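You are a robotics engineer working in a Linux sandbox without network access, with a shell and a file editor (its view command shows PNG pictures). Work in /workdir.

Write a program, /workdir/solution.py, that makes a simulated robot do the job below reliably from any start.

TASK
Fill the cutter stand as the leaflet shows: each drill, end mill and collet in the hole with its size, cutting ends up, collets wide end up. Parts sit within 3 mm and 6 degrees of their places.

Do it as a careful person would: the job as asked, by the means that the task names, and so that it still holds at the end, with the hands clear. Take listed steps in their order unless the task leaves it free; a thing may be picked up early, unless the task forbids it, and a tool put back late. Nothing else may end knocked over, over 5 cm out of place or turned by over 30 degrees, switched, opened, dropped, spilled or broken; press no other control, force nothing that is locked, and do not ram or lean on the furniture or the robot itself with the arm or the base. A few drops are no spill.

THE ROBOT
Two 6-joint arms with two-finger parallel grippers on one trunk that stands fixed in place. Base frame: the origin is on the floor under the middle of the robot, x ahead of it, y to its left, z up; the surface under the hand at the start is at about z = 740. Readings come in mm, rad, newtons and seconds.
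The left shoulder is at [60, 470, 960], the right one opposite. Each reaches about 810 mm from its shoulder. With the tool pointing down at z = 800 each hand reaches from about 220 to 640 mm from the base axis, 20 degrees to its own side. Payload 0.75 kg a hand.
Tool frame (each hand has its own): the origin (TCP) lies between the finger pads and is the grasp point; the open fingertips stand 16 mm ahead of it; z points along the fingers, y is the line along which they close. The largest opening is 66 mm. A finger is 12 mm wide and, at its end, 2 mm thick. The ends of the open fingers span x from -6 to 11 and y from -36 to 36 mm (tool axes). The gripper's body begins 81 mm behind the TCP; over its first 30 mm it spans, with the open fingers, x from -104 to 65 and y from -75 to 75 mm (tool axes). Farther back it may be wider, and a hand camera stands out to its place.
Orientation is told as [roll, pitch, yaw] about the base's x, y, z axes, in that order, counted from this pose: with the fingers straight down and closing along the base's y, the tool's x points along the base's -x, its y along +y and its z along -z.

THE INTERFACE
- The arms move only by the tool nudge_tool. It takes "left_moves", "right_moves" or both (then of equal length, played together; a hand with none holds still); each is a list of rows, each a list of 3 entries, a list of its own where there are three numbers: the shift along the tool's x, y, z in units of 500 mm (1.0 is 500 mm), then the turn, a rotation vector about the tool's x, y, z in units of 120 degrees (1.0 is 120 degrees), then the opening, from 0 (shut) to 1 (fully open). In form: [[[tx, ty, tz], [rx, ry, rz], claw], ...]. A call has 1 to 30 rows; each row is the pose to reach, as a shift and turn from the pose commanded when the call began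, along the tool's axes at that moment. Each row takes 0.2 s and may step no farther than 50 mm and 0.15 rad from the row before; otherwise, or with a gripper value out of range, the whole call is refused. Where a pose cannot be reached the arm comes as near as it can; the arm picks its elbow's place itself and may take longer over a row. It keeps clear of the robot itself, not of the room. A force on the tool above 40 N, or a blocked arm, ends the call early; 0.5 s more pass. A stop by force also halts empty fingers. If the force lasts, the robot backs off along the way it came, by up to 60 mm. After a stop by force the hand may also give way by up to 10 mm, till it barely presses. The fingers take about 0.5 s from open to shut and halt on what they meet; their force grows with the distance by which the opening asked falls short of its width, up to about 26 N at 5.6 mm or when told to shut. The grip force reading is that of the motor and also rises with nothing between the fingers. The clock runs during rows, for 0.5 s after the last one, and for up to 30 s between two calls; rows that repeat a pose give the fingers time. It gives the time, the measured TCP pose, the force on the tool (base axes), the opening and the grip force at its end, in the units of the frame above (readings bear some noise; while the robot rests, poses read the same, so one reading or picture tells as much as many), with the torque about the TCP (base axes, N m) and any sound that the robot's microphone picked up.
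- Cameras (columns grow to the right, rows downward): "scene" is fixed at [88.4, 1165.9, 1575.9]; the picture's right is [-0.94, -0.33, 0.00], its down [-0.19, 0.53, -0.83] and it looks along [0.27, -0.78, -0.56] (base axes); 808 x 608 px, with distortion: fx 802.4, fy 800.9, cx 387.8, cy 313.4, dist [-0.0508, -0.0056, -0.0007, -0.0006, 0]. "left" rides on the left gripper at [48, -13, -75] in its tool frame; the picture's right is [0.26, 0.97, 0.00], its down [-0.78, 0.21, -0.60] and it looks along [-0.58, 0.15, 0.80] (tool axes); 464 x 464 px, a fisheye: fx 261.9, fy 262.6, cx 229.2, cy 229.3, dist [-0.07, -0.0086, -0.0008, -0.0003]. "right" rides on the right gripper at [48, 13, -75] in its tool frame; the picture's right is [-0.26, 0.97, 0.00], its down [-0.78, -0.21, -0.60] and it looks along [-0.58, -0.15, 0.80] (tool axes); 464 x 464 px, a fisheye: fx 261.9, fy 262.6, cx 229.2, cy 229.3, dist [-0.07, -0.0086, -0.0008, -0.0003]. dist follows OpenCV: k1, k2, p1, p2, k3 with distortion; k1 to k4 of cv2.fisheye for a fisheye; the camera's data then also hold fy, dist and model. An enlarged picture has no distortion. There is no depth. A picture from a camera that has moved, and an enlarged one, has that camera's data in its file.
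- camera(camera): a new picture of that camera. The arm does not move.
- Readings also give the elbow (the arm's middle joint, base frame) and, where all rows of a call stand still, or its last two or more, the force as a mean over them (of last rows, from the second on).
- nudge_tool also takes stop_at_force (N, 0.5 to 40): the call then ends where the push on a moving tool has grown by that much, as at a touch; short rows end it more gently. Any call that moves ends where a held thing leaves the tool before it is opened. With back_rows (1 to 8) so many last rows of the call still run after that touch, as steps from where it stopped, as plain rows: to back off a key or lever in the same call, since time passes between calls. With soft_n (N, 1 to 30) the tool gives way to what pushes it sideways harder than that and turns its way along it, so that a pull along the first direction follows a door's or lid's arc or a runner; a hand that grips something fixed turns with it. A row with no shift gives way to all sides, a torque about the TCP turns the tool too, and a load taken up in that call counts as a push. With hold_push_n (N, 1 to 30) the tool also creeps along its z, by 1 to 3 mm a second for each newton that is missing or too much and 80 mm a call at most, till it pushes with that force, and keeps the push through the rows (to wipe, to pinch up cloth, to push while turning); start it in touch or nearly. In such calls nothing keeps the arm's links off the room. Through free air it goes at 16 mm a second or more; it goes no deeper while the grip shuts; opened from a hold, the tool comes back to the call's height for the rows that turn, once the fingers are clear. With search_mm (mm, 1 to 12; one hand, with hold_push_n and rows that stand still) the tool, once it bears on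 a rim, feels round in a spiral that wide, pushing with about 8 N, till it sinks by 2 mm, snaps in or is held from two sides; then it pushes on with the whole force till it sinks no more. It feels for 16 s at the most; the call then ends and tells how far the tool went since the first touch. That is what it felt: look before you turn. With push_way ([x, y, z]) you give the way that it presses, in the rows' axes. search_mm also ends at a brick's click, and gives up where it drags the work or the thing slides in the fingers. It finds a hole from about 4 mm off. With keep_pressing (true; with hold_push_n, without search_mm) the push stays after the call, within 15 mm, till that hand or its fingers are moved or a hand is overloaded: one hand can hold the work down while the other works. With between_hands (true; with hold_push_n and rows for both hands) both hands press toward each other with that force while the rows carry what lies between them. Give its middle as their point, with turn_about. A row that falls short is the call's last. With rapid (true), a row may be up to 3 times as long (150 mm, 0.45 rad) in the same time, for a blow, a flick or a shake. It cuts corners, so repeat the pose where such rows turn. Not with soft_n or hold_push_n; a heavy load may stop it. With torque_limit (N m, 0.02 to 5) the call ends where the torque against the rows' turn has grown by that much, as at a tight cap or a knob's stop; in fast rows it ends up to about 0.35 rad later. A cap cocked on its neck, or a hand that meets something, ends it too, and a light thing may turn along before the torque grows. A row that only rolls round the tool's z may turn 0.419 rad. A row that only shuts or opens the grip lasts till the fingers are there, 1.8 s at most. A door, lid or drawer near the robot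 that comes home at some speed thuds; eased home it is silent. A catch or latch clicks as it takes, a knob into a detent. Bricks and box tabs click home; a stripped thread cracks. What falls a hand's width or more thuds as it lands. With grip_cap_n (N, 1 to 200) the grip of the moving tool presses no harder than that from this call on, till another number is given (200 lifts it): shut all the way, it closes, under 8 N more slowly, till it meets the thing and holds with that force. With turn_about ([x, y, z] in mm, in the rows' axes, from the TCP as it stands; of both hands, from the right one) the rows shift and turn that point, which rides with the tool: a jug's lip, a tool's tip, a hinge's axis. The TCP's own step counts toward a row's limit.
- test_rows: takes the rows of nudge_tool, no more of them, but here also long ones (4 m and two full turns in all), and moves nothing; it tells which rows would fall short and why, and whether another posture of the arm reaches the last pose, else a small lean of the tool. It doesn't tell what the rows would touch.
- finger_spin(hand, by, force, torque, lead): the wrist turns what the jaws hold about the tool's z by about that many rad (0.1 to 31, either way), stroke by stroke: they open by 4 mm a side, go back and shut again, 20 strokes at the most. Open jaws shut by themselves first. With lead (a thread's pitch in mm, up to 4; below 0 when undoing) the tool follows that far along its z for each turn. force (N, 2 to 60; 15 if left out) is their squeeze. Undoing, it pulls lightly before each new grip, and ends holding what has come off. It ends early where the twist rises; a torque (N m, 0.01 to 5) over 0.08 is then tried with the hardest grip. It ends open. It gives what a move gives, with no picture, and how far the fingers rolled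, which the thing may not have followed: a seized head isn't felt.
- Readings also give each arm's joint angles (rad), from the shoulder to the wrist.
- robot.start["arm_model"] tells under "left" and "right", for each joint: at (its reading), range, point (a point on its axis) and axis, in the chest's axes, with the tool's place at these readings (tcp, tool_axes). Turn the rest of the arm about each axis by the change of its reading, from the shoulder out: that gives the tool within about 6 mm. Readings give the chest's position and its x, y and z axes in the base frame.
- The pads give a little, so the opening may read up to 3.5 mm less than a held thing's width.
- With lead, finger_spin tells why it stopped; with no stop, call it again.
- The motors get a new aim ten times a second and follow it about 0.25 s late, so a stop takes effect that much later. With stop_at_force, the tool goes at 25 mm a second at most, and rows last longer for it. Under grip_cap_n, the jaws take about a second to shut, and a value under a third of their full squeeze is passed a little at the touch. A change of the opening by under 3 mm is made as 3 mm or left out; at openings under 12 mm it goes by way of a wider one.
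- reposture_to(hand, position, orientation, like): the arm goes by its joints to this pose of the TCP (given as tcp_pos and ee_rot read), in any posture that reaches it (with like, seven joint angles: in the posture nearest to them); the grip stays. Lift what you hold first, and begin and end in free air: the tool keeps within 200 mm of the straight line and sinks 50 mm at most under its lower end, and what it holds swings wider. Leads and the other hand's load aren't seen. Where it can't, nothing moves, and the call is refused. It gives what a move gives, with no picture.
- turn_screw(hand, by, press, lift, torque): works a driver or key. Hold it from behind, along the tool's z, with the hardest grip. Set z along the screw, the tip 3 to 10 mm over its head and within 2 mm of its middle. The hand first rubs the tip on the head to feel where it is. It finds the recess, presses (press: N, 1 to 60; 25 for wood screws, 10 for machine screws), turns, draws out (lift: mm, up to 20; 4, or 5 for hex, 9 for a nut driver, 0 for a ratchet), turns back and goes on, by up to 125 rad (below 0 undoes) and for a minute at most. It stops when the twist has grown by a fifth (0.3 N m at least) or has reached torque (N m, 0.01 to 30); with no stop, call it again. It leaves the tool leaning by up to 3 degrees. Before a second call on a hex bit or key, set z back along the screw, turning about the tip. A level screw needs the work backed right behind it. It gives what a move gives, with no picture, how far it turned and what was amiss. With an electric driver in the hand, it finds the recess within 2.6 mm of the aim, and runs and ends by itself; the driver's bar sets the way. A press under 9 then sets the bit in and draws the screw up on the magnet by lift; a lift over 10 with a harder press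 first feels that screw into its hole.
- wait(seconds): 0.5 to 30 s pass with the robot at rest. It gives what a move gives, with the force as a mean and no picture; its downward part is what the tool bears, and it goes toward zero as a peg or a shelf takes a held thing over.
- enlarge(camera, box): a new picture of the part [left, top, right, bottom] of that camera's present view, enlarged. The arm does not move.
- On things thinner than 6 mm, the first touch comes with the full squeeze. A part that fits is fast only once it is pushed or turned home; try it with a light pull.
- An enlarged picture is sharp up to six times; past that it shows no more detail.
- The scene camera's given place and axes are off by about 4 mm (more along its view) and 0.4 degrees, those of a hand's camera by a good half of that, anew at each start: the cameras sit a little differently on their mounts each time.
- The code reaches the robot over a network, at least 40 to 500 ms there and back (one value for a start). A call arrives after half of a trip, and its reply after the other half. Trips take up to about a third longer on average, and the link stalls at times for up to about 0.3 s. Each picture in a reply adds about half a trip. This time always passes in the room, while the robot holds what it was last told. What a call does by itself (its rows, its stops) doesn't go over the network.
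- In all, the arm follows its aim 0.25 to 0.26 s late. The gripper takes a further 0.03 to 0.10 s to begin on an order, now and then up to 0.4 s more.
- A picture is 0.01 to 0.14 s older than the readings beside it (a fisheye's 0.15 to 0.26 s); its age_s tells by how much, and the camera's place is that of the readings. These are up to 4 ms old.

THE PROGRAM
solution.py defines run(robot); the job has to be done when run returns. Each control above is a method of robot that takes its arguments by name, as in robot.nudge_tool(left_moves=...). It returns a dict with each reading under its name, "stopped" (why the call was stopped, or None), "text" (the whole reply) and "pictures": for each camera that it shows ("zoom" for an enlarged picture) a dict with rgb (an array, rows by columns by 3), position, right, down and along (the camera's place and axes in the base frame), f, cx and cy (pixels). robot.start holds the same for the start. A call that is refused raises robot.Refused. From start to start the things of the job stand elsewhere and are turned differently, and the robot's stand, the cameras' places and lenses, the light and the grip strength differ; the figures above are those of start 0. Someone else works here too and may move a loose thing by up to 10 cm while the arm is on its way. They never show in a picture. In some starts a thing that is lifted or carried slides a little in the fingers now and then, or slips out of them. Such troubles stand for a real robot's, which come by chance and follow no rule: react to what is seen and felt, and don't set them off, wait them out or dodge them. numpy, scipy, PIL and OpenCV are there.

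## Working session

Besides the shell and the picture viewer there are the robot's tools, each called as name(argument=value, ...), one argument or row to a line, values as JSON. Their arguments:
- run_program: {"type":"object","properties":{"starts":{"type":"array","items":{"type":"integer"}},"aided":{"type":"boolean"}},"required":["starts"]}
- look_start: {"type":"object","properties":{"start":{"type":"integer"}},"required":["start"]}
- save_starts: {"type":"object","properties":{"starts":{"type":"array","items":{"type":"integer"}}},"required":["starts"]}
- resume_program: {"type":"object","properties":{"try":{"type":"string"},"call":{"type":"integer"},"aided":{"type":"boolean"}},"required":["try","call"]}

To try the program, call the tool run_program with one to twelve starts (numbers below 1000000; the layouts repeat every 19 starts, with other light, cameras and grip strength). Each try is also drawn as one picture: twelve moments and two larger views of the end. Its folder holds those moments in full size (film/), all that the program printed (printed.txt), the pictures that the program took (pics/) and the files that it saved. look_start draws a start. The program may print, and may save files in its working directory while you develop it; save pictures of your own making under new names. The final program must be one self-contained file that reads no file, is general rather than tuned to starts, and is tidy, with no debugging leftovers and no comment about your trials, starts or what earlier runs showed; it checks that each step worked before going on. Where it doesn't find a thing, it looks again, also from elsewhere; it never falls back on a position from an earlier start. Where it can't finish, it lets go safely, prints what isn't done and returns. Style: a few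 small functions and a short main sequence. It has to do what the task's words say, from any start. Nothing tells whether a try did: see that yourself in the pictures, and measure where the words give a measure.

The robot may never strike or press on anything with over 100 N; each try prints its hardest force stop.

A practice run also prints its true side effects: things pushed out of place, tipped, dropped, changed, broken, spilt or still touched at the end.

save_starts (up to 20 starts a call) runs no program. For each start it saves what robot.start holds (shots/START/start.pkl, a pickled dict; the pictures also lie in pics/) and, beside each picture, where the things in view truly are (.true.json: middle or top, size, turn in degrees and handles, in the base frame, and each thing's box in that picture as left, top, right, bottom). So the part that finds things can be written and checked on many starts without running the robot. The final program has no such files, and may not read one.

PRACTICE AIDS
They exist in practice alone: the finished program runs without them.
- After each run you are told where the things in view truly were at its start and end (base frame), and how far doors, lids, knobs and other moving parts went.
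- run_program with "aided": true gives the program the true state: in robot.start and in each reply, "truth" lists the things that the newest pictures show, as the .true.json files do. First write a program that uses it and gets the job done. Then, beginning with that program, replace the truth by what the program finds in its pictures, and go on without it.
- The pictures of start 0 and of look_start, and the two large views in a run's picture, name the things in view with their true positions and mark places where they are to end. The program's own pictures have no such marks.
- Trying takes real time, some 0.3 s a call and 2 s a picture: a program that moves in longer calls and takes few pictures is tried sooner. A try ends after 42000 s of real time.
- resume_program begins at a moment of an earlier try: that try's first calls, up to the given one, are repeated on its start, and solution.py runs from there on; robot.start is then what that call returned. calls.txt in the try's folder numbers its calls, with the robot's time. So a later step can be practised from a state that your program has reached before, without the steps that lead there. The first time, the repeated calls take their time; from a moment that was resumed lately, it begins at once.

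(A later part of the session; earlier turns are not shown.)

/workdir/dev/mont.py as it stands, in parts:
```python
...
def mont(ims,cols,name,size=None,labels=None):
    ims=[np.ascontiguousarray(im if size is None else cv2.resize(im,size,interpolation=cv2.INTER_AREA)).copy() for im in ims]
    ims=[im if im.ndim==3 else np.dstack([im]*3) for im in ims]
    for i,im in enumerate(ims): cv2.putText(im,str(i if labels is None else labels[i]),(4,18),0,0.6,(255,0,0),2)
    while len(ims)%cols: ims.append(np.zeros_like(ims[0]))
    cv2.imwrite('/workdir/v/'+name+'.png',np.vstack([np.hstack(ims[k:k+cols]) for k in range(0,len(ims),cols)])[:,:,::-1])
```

```bash
cd /workdir; ls; ls src dev runs; wc -l src/*; cat src/10_head.py; cat src/20_geometry.py
```

```text
dev
pics
runs
shots
solution.py
src
start0
v
dev:
__pycache__
base.py
build.py
core.py
fit1.py
fit2.py
fit3.py
geo.py
glyphs.json
loc.py
mont.py
rec.py
ref4.pkl
ref4b.pkl

runs:
002_start4
003_start6
003_start9
004_start8
004_start9
005_start5
006_start9

src:
10_head.py
15_glyphs.py
20_geometry.py
30_pictures.py
40_arm.py
   14 src/10_head.py
   18 src/15_glyphs.py
  109 src/20_geometry.py
  108 src/30_pictures.py
  180 src/40_arm.py
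  429 total
"""Fill the cutter stand: drills, then end mills, then collets, as the leaflet shows."""
import functools

import cv2
import numpy as np
from scipy.optimize import least_squares
from scipy.spatial.transform import Rotation

MAX_OPENING = 66.0
DRILL, MILL, COLLET = "drill", "end mill", "collet"
HOLES = {**{(DRILL, 6 + i): np.array([57.0, 111 - 37 * i, 50]) for i in range(7)},
         **{(MILL, 6 + 2 * i): np.array([7.0, 105 - 42 * i, 36]) for i in range(6)},
         **{(COLLET, 6 + 2 * i): np.array([-43.0, 105 - 42 * i, 22]) for i in range(6)}}
LABEL_OFFSET = np.array([-23.0, 0, 0])


# ---------------------------------------------------------------- geometry

EX, EY, EZ = np.eye(3)


def unit(v):
    return v / np.linalg.norm(v, axis=-1, keepdims=True)


def turn(axis, angle=1.0):
    """Rotation matrices for one or many rotation vectors axis * angle."""
    return Rotation.from_rotvec(np.asarray(angle, float)[..., None] * axis).as_matrix()


def turn_of(R):
    return Rotation.from_matrix(R).as_rotvec()


def pose(R, p):
    R, p = np.asarray(R, float), np.asarray(p, float)
    T = np.zeros(np.broadcast_shapes(R.shape[:-2], p.shape[:-1]) + (4, 4))
    T[..., :3, :3], T[..., :3, 3], T[..., 3, 3] = R, p, 1
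    return T


def inverse(T):
    return np.linalg.inv(T)


def apply(T, points):
    """Points carried by a pose; many poses give one set of points each."""
    points = np.asarray(points, float)
    if points.ndim == 1:
        return T[..., :3, :3] @ points + T[..., :3, 3]
    return points @ np.swapaxes(T[..., :3, :3], -1, -2) + T[..., None, :3, 3]


def shifted(T, by):
    return pose(T[..., :3, :3], T[..., :3, 3] + by)


def between(A, B, share):
    """Poses on the straight way from A to B."""
    R = turn(turn_of(B[:3, :3] @ A[:3, :3].T), share) @ A[:3, :3]
    return pose(R, A[:3, 3] + np.asarray(share)[..., None] * (B[:3, 3] - A[:3, 3]))


def facing(yaw, tilt, roll=0.0):
    """Tool axes (degrees): fingers down, rolled, tilted toward the heading yaw."""
    yaw, tilt, roll = np.radians(np.broadcast_arrays(yaw, tilt, roll))
    return turn(EZ, yaw) @ turn(EY, -tilt) @ turn(EZ, roll) @ np.diag([-1.0, 1, -1])


def choices(*ranges):
    return [a.ravel() for a in np.meshgrid(*ranges, indexing="ij")]


# ---------------------------------------------------------------- kinematics
# Joints: waist, shoulder and elbow pitch, forearm roll, wrist bend, tool roll.

TOOL_AXES = np.array([[0, 0, 1], [0, 1, 0], [-1, 0, 0.0]])


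def link_axes(q):
    upper = turn(EZ, q[..., 0]) @ turn(EY, q[..., 1])
    fore = upper @ turn(EY, q[..., 2])
    rolled = fore @ turn(EX, q[..., 3])
    return upper, fore, rolled, rolled @ turn(EY, q[..., 4]) @ turn(EX, q[..., 5])


def forward(links, q):
    """The tool's pose as seen from the shoulder."""
    upper, fore, _, hand = link_axes(q)
    return pose(hand @ TOOL_AXES,
                links[0] * upper[..., 0] + links[1] * fore[..., 0] + links[2] * hand[..., 0])


def backward(links, T):
    """Joint angles, elbow up; a pose out of reach gives a straight elbow."""
    wrist = T[..., :3, 3] - links[2] * T[..., :3, 2]
    far = np.linalg.norm(wrist, axis=-1)
    elbow = np.arccos(np.clip((far**2 - links[0]**2 - links[1]**2) / (2 * links[0] * links[1]), -1, 1))
    waist = np.arctan2(wrist[..., 1], wrist[..., 0])
    shoulder = -np.arcsin(wrist[..., 2] / far) - np.arctan2(
        links[1] * np.sin(elbow), links[0] + links[1] * np.cos(elbow))
    fore = turn(EZ, waist) @ turn(EY, shoulder + elbow)
    W = np.swapaxes(fore, -1, -2) @ T[..., :3, :3] @ TOOL_AXES.T
    return np.stack([waist, shoulder, elbow, np.arctan2(W[..., 1, 0], -W[..., 2, 0]),
                     np.arccos(np.clip(W[..., 0, 0], -1, 1)), np.arctan2(W[..., 0, 1], W[..., 0, 2])], -1)


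def weight_torque(q):
    """Roughly what the arm's own weight does to each joint, in N m."""
    upper, fore, rolled, hand = link_axes(q)
    m3 = 0.9 * (90 * hand[..., 0] + 15 * hand[..., 2])
    m2 = m3 + 420 * fore[..., 0]
    m1 = m2 + 686 * upper[..., 0]
    pairs = [(m1, EZ), (m1, upper[..., 1]), (m2, upper[..., 1]),
             (m3, fore[..., 0]), (m3, rolled[..., 1]), (m3, hand[..., 0])]
    return np.stack([(np.cross(m, -9.81e-3 * EZ) * axis).sum(-1) for m, axis in pairs], -1)


def joint_room(q):
    """How far (rad) the joints stay from their limits and from a straight elbow or wrist."""
    low = np.array([-2.6, -2.9, 0.2, -2.9, 0.25, -2.95])
    high = np.array([2.6, -0.2, 2.8, 2.9, 2.15, 2.95])
    return np.minimum(q - low, high - q).min(-1)
```

```bash
cd /workdir; cat src/30_pictures.py; cat src/40_arm.py; cat solution.py; cat dev/rec.py dev/mont.py dev/build.py; head -c 1500 src/15_glyphs.py
```

```text
# ---------------------------------------------------------------- pictures

def camera_pose(picture):
    axes = np.array([picture["right"], picture["down"], picture["along"]]).T
    return pose(Rotation.from_matrix(axes).as_matrix(), picture["position"])


class View:
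    """A picture with its lens and the place of its camera."""

    def __init__(self, picture, place):
        self.lens, self.place = picture, place
        self.rgb = picture["rgb"].astype(np.float32)
        self.centre = np.array([picture["cx"], picture["cy"]])
        self.focal = np.array([picture["f"], picture.get("fy", picture["f"])])

    def pixels(self, points):
        return project(self.lens, apply(inverse(self.place), points))

    def rays(self, pixels):
        """Unit directions, in the camera's axes, of a hand camera's pixels."""
        xy = (pixels - self.centre) / self.focal
        if self.lens.get("model") == "fisheye":
            xy = cv2.fisheye.undistortPoints(xy.reshape(-1, 1, 2), np.eye(3), np.array(self.lens["dist"]))
            xy = xy.reshape(pixels.shape)
        return unit(np.concatenate([xy, np.ones_like(xy[..., :1])], -1))

    def sample(self, points, image=None):
        """The picture's values at a 2-d array of points in the room."""
        uv = self.pixels(points).astype(np.float32)
        return cv2.remap(self.rgb if image is None else image, uv[..., 0], uv[..., 1], cv2.INTER_LINEAR)

    def shows(self, points, border=4):
        uv, size = self.pixels(points), np.array(self.rgb.shape[1::-1])
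        inside = ((uv > border) & (uv < size - 1 - border)).all(-1)
        if self.lens.get("model") == "fisheye":
            inside &= np.linalg.norm(uv - self.centre, axis=-1) < 0.53 * size[0]
        return inside


def project(lens, points):
    """Pixels of points given in the camera's axes."""
    xy, depth = points[..., :2], points[..., 2:]
    k = lens.get("dist")
    if lens.get("model") == "fisheye":
        r = np.linalg.norm(xy, axis=-1, keepdims=True) + 1e-9
        a = np.minimum(np.arctan2(r, depth), 1.5)
        xy = xy / r * a * (1 + k[0] * a**2 + k[1] * a**4 + k[2] * a**6 + k[3] * a**8)
    else:
        xy = np.clip(xy / np.maximum(depth, 1e-3), -1.8, 1.8)
        if k is not None:
            r2 = (xy**2).sum(-1, keepdims=True)
            xy = xy * (1 + k[0] * r2 + k[1] * r2**2)
    return xy * [lens["f"], lens.get("fy", lens["f"])] + [lens["cx"], lens["cy"]]


def patch(centre, rows, columns, step):
    """A level grid of points as seen from above: rows run toward -x, columns toward -y."""
    x, y = np.meshgrid((rows / 2 - 0.5 - np.arange(rows)) * step,
                       (columns / 2 - 0.5 - np.arange(columns)) * step, indexing="ij")
    return np.dstack([x, y, 0 * x]) + centre


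def vertex(a, b, c):
    """Where the parabola through three evenly spaced values peaks, from the middle one."""
    return np.clip(0.5 * (a - c) / np.minimum(a - 2 * b + c, -1e-9), -1, 1)


def best_match(image, template):
    """The template's shift from the image's middle (pixels, up and left) and its score."""
    score = np.nan_to_num(cv2.matchTemplate(image, template, cv2.TM_CCOEFF_NORMED))
    i, j = np.unravel_index(score[1:-1, 1:-1].argmax(), np.array(score.shape) - 2) + np.array([1, 1])
    found = np.array([i + vertex(*score[i - 1:i + 2, j]), j + vertex(*score[i, j - 1:j + 2])])
    return (np.array(score.shape) - 1) / 2 - found, score[i, j]


@functools.cache
def label_image(size):
    text = str(size)
    ink = np.zeros((32, 10 + 20 * len(text)), np.float32)
    for i, digit in enumerate(text):
        rows = [f"{int(GLYPHS[digit][k:k + 5], 16):020b}" for k in range(0, 140, 5)]
        left = 5 + 19.2 * i + 0.4 * (len(text) - 1)
        ink += cv2.warpAffine(np.array([list(map(int, r)) for r in rows], np.float32),
                              np.float32([[1, 0, left], [0, 1, 2]]), ink.shape[::-1])
    return cv2.GaussianBlur(1 - ink, (0, 0), 1.0)


def find_labels(view, reach):
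    """The stand's size labels, sought within reach (mm): their places and where they appear."""
    red, pairs = np.ascontiguousarray(view.rgb[..., 0]), []
    for (_, size), hole in HOLES.items():
        place, template = hole + LABEL_OFFSET, label_image(size)
        if view.shows(place, 12) and unit(view.place[:3, 3] - place)[2] > 0.3:
            grid = patch(place, *(np.array(template.shape) + 4 * round(reach)), 0.5)
            shift, score = best_match(view.sample(grid, red), template)
            if score > (0.62 if reach > 8 else 0.78):
                pairs.append((place, place + np.append(shift / 2, 0)))
    if not pairs:
        return np.zeros((0, 3)), np.zeros((0, 3))
    places, seen = np.array(pairs).transpose(1, 0, 2)
    shift = seen - places
    allowed = 0.8 + 0.004 * reach * np.linalg.norm(places[:, None] - places, axis=2)
    agree = np.linalg.norm(shift[:, None] - shift, axis=2) < allowed
    keep = agree[agree.sum(1).argmax()]
    return places[keep], seen[keep]


# ---------------------------------------------------------------- an arm

class Trouble(Exception):
    """A step did not work; the part concerned may be tried again."""


# Spread of an arm's errors: shoulder shift and turn, joint zeros, joint flex, camera shift and turn.
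ERROR_SPREAD = np.array([20, 20, 5, 0.004, 0.004, 0.05] + [1e-6, 0.02, 0.02, 0.04, 0.04, 0.04]
                        + [1e-6, 0.001, 0.002, 0.006, 0.006, 0.006] + [2.5, 2.5, 3.5, 0.004, 0.004, 0.004])
FRICTION_BAND = np.array([0.006, 0.0115, 0.008, 0.005, 0.004, 0.006])


class Arm:
    """One arm with its camera. Poses are true ones in the stand's frame, by a model fitted on the labels."""

    def __init__(self, robot, side):
        self.robot, self.side, self.reply = robot, side, robot.start
        self.sign = 1 if side == "left" else -1
        model = robot.start["arm_model"][side]
        points = np.array([model["point"][i] for i in (1, 3, 5)] + [model["tcp"]])
        self.links = np.linalg.norm(np.diff(points, axis=0), axis=1)
        self.shoulder = pose(np.eye(3), points[0] + np.round(robot.start["chest position"]))
        self.mount = inverse(self.read_pose()) @ camera_pose(robot.start["pictures"][side])
        self.base = np.eye(4)
        self.errors = np.zeros(len(ERROR_SPREAD))
        self.sightings, self.tips = [], []
        self.command, self.opening = self.joints(), MAX_OPENING
        self.lag = np.array([0 * FRICTION_BAND, FRICTION_BAND]).T
        self.lag_doubt = np.tile(np.diag([0.006**2, 0.003**2]), (6, 1, 1))
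        self.held = None

    # What the readings mean

    def reading(self, name):
        return self.reply[f"{self.side}_{name}"]

    def read_pose(self):
        R = Rotation.from_euler("xyz", self.reading("ee_rot")).as_matrix()
        return pose(R @ facing(0, 0), self.reading("tcp_pos"))

    def joints(self):
        return backward(self.links, inverse(self.shoulder) @ self.read_pose())

    def root(self, errors):
        return self.base @ self.shoulder @ pose(turn(errors[3:6]), errors[:3])

    def tool(self, q=None, errors=None):
        """Where the tool truly is at these joint readings."""
        q = self.joints() if q is None else q
        e = self.errors if errors is None else errors
        return self.root(e) @ forward(self.links, q + e[6:12] + e[12:18] * weight_torque(q))

    def eye(self, errors=None):
        """The camera's pose in the tool's frame."""
        e = self.errors if errors is None else errors
        return self.mount @ pose(turn(e[21:24]), e[18:21])

    def solve(self, T):
        """The joint readings at which the tool truly has this pose."""
        q = backward(self.links, inverse(self.root(self.errors)) @ T) - self.errors[6:12]
        return q - self.errors[12:18] * weight_torque(q)

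    def refit(self):
        """Fit the arm's errors to all labels and fingertips that its camera has seen."""
        q = np.array([s[0] for s in self.sightings])
        which = np.concatenate([[i] * len(s[1]) for i, s in enumerate(self.sightings)])
        places, rays = (np.vstack([s[k] for s in self.sightings]) for k in (1, 2))

        def misfit(x):
            errors = x * ERROR_SPREAD
            cameras = inverse(self.tool(q, errors) @ self.eye(errors))[which]
            labels = np.cross(rays, apply(cameras, places[:, None])[:, 0]) / 0.5
            tips = [plane @ apply(inverse(self.eye(errors)), point) / 0.15 for point, plane in self.tips]
            seen = np.append(labels, tips)
            return np.append(seen / (1 + seen**2 / 4) ** 0.25, x)

        self.errors = least_squares(misfit, self.errors / ERROR_SPREAD, method="lm", xtol=1e-4).x * ERROR_SPREAD

    # Looking

    def look(self, box=None):
        """A picture from the hand, enlarged if a box of pixels is given."""
        if box is None:
            picture = self.robot.camera(camera=self.side)["pictures"][self.side]
        else:
            picture = self.robot.enlarge(camera=self.side, box=[int(v) for v in box])["pictures"]["zoom"]
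        read = camera_pose(picture) @ inverse(self.mount)
        q = backward(self.links, inverse(self.shoulder) @ read)
        view = View(picture, self.tool(q) @ self.eye())
        view.q, view.tool = q, self.tool(q)
        return view

    def learn(self, view, reaches=(3,), least=3):
        """Improve the model with the labels in a view; tells how many there were."""
        known = list(self.sightings)
        for reach in reaches:
            places, seen = find_labels(view, reach)
            if len(places) < least:
                self.sightings = known
                return 0
            self.sightings = known + [(view.q, places, unit(apply(inverse(view.place), seen)))]
            self.refit()
            view.tool = self.tool(view.q)
            view.place = view.tool @ self.eye()
        return len(places)

    # Moving

    def send(self, commands, **options):
        """Run rows of joint commands; a call that stops early raises Trouble."""
        for first in range(0, len(commands), 30):
            chunk = np.array(commands[first:first + 30])
            steps = inverse(forward(self.links, self.command)) @ forward(self.links, chunk)
            rows = [[(T[:3, 3] / 500).tolist(), (np.degrees(turn_of(T[:3, :3])) / 120).tolist(),
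                     float(self.opening / MAX_OPENING)] for T in steps]
            self.reply = self.robot.nudge_tool(**{f"{self.side}_moves": rows}, **options)
            self.command = chunk[-1]
            if self.reply["stopped"]:
                self.command = self.joints()
                self.lag_doubt[:, 0, 0] += 0.008**2
                raise Trouble(f"the {self.side} arm stopped: {self.reply['stopped']}")

    def follow(self, path, rest=2, learn=True):
        """Bring the joint readings along a path, leading each joint by what its friction holds back."""
        start = here = self.joints()
        lag, way, commands = here - self.command, np.zeros(6), []
        self.lag_doubt[:, 0, 0] += (0.004 * np.abs(path[-1] - start).max()) ** 2 + 0.0003**2
        for q in path:
            moves = np.abs(q - here) > 0.0003
            way = np.where(moves, np.sign(q - here), way)
            lag = np.where(moves, self.lag[:, 0] - way * self.lag[:, 1], lag)
            if not commands:
                commands.append(here - lag)
            here = np.where(moves, q, here)
            commands.append(here - lag)
        self.send(self.in_small_steps(commands) + [commands[-1]] * rest)
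        if learn:
            self.learn_lag(way, self.joints() - start, here - start)

    def in_small_steps(self, commands):
        rows = [self.command]
        for q in commands:
            step = inverse(forward(self.links, rows[-1])) @ forward(self.links, q)
            count = max(np.linalg.norm(step[:3, 3]) / 42, np.linalg.norm(turn_of(step[:3, :3])) / 0.125)
            rows += list(np.linspace(rows[-1], q, int(count) + 2)[1:])
        return rows[1:]

    def learn_lag(self, way, moved, meant):
        """Update the middle and half width of each joint's friction band."""
        lag = self.joints() - self.command
        for j in np.flatnonzero(way):
            h = np.array([1, -way[j]])
            surprise = lag[j] - h @ self.lag[j]
            if abs(moved[j]) > 0.001 or surprise * way[j] < 0:
                gain = self.lag_doubt[j] @ h / (h @ self.lag_doubt[j] @ h + 0.001**2)
                self.lag[j] += gain * surprise
                self.lag_doubt[j] -= np.outer(gain, h @ self.lag_doubt[j])
                self.lag_doubt[j, 1, 1] += 0.0003**2

    def swing(self, T):
        """Go to a pose by the joints, starting and stopping gently."""
        start, end = self.joints(), self.solve(T)
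        poses = forward(self.links, np.linspace(start, end, 9))
        length = np.linalg.norm(np.diff(poses[:, :3, 3], axis=0), axis=1).sum()
        count = int(max(length / 28, np.abs(end - start).max() / 0.09)) + 2
        share = 0.5 - 0.5 * np.cos(np.linspace(0, np.pi, count + 1)[1:])
        self.follow(start + share[:, None] * (end - start))

    def slide(self, T, step=12.0, **options):
        """Go to a pose along a straight line."""
        start = self.tool()
        length = np.linalg.norm(T[:3, 3] - start[:3, 3]) + 150 * np.linalg.norm(turn_of(T[:3, :3] @ start[:3, :3].T))
        count = int(length / step) + 1
        self.follow(self.solve(between(start, T, np.arange(1, count + 1) / count)), **options)

    def grip(self, opening):
        self.opening = float(np.clip(opening, 0, MAX_OPENING))
        self.send([self.command] * 4)
import sys; sys.path.insert(0,'/workdir/dev')
from core import *
from rec import *
np.set_printoptions(precision=2,suppress=True,linewidth=170)
def run(robot):
    robot=Rec(robot); out=open('out.txt','w')
    try: main(robot,lambda *a:print(*a,file=out,flush=True))
    finally: robot.save()
def calibrate(A,say,n=8):
    yaw,tilt,roll,ty,h=choices(np.arange(-70,71,20),[-20,0,20,40],[-30,0,30],[-70,0,70],[120,180])
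    R=facing(yaw,tilt,roll); d=R@np.array([0.05,0,1]); d[:,2]=np.minimum(d[:,2],-.3)
    T=pose(R,np.c_[0*ty-20,ty,0*ty+36]+d/d[:,2:]*h[:,None]); q=A.solve(T)
    ok=(joint_room(q)>.15)&(T[:,0,3]<20)&(np.abs(q[:,3])<1.7)&(np.abs(q[:,5])<2.2); T,q=T[ok],q[ok]
    k=np.argmin(np.abs(tilt[ok]-10)+np.abs(roll[ok])+np.abs(yaw[ok])*.3+np.abs(ty[ok])*.1-h[ok]*.2); used=[k]
    for i in range(n-1): used.append(np.linalg.norm((q[:,None]-q[used])*[2,2,1,1,1,.7],axis=2).min(1).argmax())
    for i,k in enumerate(used):
        A.swing(T[k]); v=A.look(); p,s=find_labels(v,25 if i<3 else 6); say(A.side,i,len(p),np.median(s-p,0) if len(p) else '',A.learn(v,(25,6,2) if i<3 else (6,2),4),A.errors[18:21],(A.tool()-T[k])[:3,3])
def main(robot,say):
    S=stand_of(robot.start['truth']); L,R=Arm(robot,'left'),Arm(robot,'right')
    for A in(L,R):
        A.base=pose(np.eye(3),-S+[6,-5,2]); A.park=A.base@pose(facing(0,0),[330,470*A.sign,1050]); A.swing(A.park)
    def shot(A,T,tag):
        if joint_room(A.solve(T))<0: return say('far',tag)
        A.swing(T); v=A.look(); n=A.learn(v); robot.note(tag,pic=v.lens,place=v.place)
        v=A.look([112,20,352,260]); robot.note(tag,pic=v.lens,place=v.place)
    calibrate(R,say)
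    for p,t in (((40,-240,110),0),((40,-330,110),0),((-10,-280,90),30),((-90,-270,120),0),((-90,-380,200),10),((0,-150,160),45)): shot(R,pose(facing(0,t),p),'mill')
    R.swing(R.park); calibrate(L,say)
    for p,t in (((-10,230,130),0),((-10,340,130),0),((-70,290,100),30),((20,200,160),45),((-30,400,200),0)): shot(L,pose(facing(0,t),p),'drill')
    rng=np.random.default_rng(0)
    for i in range(6):
        T=pose(facing(-15,55),[57,rng.uniform(-100,100),120]); L.swing(shifted(T,[0,0,15])); say('swing',(L.tool()-T)[:3,3],L.solve(T),(L.lag.T*1000).round(1).tolist())
        for k,dz in enumerate((5,5,5,2,0,-3,-6,-16,-26)):
            G=shifted(T,[0,0,dz]); L.slide(G,step=4,rest=1); say('  ',dz,(L.tool()-G)[:3,3],np.degrees(turn_of(L.tool()[:3,:3]@G[:3,:3].T)),((L.joints()-L.solve(G))*1000).round(1),L.reading('wrist_force'))
    for A in(L,R): robot.note('cal',side=A.side,errors=A.errors,base=A.base,mount=A.mount)
"""Development only: records every call of a run."""
import pickle, time, numpy as np
class Rec:
    def __init__(s,robot): s._r=robot; s.start=robot.start; s.Refused=robot.Refused; s.calls=[]; s.notes=[]
    def __getattr__(s,name):
        def f(**kw):
            r=getattr(s._r,name)(**kw); s.calls.append((name,kw,r)); return r
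        return f
    def note(s,tag,**kw): s.notes.append(dict(kw,tag=tag,call=len(s.calls)))
    def save(s): pickle.dump(dict(start=s.start,calls=s.calls,notes=s.notes),open('log.pkl','wb'))
def stand_of(truth):
    return np.array([t for t in truth if t['name']=='twelve millimetre end mill'][0]['centre'])*[1,1,0]+[-39,183,754]
import cv2, numpy as np
def mont(ims,cols,name,size=None,labels=None):
    ims=[np.ascontiguousarray(im if size is None else cv2.resize(im,size,interpolation=cv2.INTER_AREA)).copy() for im in ims]
    ims=[im if im.ndim==3 else np.dstack([im]*3) for im in ims]
    for i,im in enumerate(ims): cv2.putText(im,str(i if labels is None else labels[i]),(4,18),0,0.6,(255,0,0),2)
    while len(ims)%cols: ims.append(np.zeros_like(ims[0]))
    cv2.imwrite('/workdir/v/'+name+'.png',np.vstack([np.hstack(ims[k:k+cols]) for k in range(0,len(ims),cols)])[:,:,::-1])
import glob
open('/workdir/dev/core.py','w').write(''.join(open(f).read() for f in sorted(glob.glob('/workdir/src/*.py'))))
GLYPHS = {  # the digits printed on the stand: 28 rows of 20 bits, two to the millimetre
    "0": "000000000001f0007fe00ffe00fff01f0f83e0783e0783c0783c07c3c03c3c03c3c03c"
         "3c03c3c03c3c03c3c03c3c03c3c0783e0781e0781f0f80fff00ffe007fc000f0000000",
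    "1": "00000000000060003f0007f001ff003ff003cf0030f0000f0000f0000f0000f0000f00"
         "00f0000f0000f0000f0000f0000f0000f0000f0000f001fff83fffc3fffc3fffc00000",
    "2": "000000000001f8007fe00fff01fff83f0f83e07c3c07c0007c0007c00078000f8001f8"
         "003f0007e001fc001f8007e0007c000f8001f0003e0003fff83fffc3fffc3fffc00000",
    "4": "0000000000000f0001f0003f0007f0007f000ff001ff001df0038f0078f0070f00e0f0"
         "1e0f01c0f0380f0780f07fffe7ffff7ffff7ffff000f8000f0000f0000f0000f000000",
    "6": "000000000000f8003fe007ff00fff01f0f81e0783e0003c0003c0003c7c03dff03fff0"
         "3fff83e07c3c07c3c03c3c03c3c03c3c03c1e07c1f0f80fff807ff003fe000f0000000",
    "7": "00000000003fffc3fffc3fffc3fffc0007c00078000f0000f0001e0003e0003c0007c0"
         "0078000f0000f0001f0001e0003e0003c0003c0003c0003c0003c0007c0007c0000000",
    "8": "000000000001f000ffe01fff03f3f83e0f83c0783c0783c0783c0781e0f00ffe007fc0"
         "0ffe01f3f03c0787c07c7803c7803c7803c7c07c3c0783f1f81fff00ffe001f0000000",
    "9": "000000000001f000ffc01ffe03fff03f1f07c0f87c0787c07c7c07c7c07c7c07c3e0fc"
         "3fffc1fffc0fffc03c3c0003800078000783c0f03e1f01fff01ffc00ffc001e0000000",
}
```

```bash
cd /workdir; cat > dev/l6.py <<'E'
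import sys; sys.path.insert(0,'/workdir/dev')
from core import *; from mont import mont; import pickle
L=pickle.load(open('runs/006_start9/log.pkl','rb'))
N=[n for n in L['notes'] if 'pic' in n]
print(len(N),[n['tag'] for n in N])
mont([n['pic']['rgb'] for n in N[:12]],4,'a')
mont([n['pic']['rgb'] for n in N[12:]],4,'b')
for t in L['start']['truth']: print(t)
E
python3 dev/l6.py
```

```text
22 ['mill', 'mill', 'mill', 'mill', 'mill', 'mill', 'mill', 'mill', 'mill', 'mill', 'mill', 'mill', 'drill', 'drill', 'drill', 'drill', 'drill', 'drill', 'drill', 'drill', 'drill', 'drill']
{'name': 'six millimetre collet', 'centre': [280.0, -310.0, 771.0], 'size': [26.0, 26.0, 34.0], 'yaw': -90.0, 'tilt': 0, 'foot_top_z': [754.0, 788.0]}
{'name': 'eight millimetre collet', 'centre': [345.0, -245.0, 771.0], 'size': [26.0, 26.0, 34.0], 'yaw': -90.0, 'tilt': 0, 'foot_top_z': [754.0, 788.0]}
{'name': 'ten millimetre collet', 'centre': [280.0, -180.0, 771.0], 'size': [26.0, 26.0, 34.0], 'yaw': -90.0, 'tilt': 0, 'foot_top_z': [754.0, 788.0]}
{'name': 'twelve millimetre collet', 'centre': [539.0, -259.0, 771.0], 'size': [26.0, 26.0, 34.0], 'yaw': -30.0, 'tilt': 0, 'foot_top_z': [754.0, 788.0]}
{'name': 'fourteen millimetre collet', 'centre': [325.0, -138.0, 771.0], 'size': [26.0, 26.0, 34.0], 'yaw': -109.0, 'tilt': 0, 'foot_top_z': [754.0, 788.0]}
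{'name': 'sixteen millimetre collet', 'centre': [267.0, -120.0, 771.0], 'size': [26.0, 26.0, 34.0], 'yaw': 152.0, 'tilt': 0, 'foot_top_z': [754.0, 788.0]}
{'name': 'six millimetre end mill', 'centre': [448.0, -193.0, 770.0], 'size': [6.0, 6.0, 57.0], 'yaw': -90.0, 'tilt': 90, 'foot_top_z': [767.0, 773.0]}
{'name': 'eight millimetre end mill', 'centre': [448.0, -353.0, 772.0], 'size': [8.0, 8.0, 63.0], 'yaw': -90.0, 'tilt': 90, 'foot_top_z': [768.0, 776.0]}
{'name': 'ten millimetre end mill', 'centre': [448.0, -273.0, 773.0], 'size': [10.0, 10.0, 72.0], 'yaw': -90.0, 'tilt': 90, 'foot_top_z': [768.0, 778.0]}
{'name': 'twelve millimetre end mill', 'centre': [448.0, -153.0, 774.0], 'size': [12.0, 12.0, 83.0], 'yaw': -90.0, 'tilt': 90, 'foot_top_z': [768.0, 780.0]}
{'name': 'fourteen millimetre end mill', 'centre': [448.0, -313.0, 776.0], 'size': [14.0, 14.0, 87.0], 'yaw': -90.0, 'tilt': 90, 'foot_top_z': [769.0, 783.0]}
{'name': 'sixteen millimetre end mill', 'centre': [448.0, -233.0, 777.0], 'size': [16.0, 16.0, 92.0], 'yaw': -90.0, 'tilt': 90, 'foot_top_z': [769.0, 785.0]}
{'name': 'six millimetre jobber drill', 'centre': [364.0, 383.0, 770.0], 'size': [6.0, 6.0, 93.0], 'yaw': -90.0, 'tilt': 90, 'foot_top_z': [767.0, 773.0]}
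{'name': 'seven millimetre jobber drill', 'centre': [369.0, 243.0, 771.0], 'size': [7.0, 7.0, 109.0], 'yaw': -90.0, 'tilt': 90, 'foot_top_z': [767.0, 774.0]}
{'name': 'eight millimetre jobber drill', 'centre': [372.0, 313.0, 772.0], 'size': [8.0, 8.0, 117.0], 'yaw': -90.0, 'tilt': 90, 'foot_top_z': [768.0, 776.0]}
{'name': 'nine millimetre jobber drill', 'centre': [374.0, 418.0, 772.0], 'size': [9.0, 9.0, 125.0], 'yaw': -90.0, 'tilt': 90, 'foot_top_z': [768.0, 777.0]}
```

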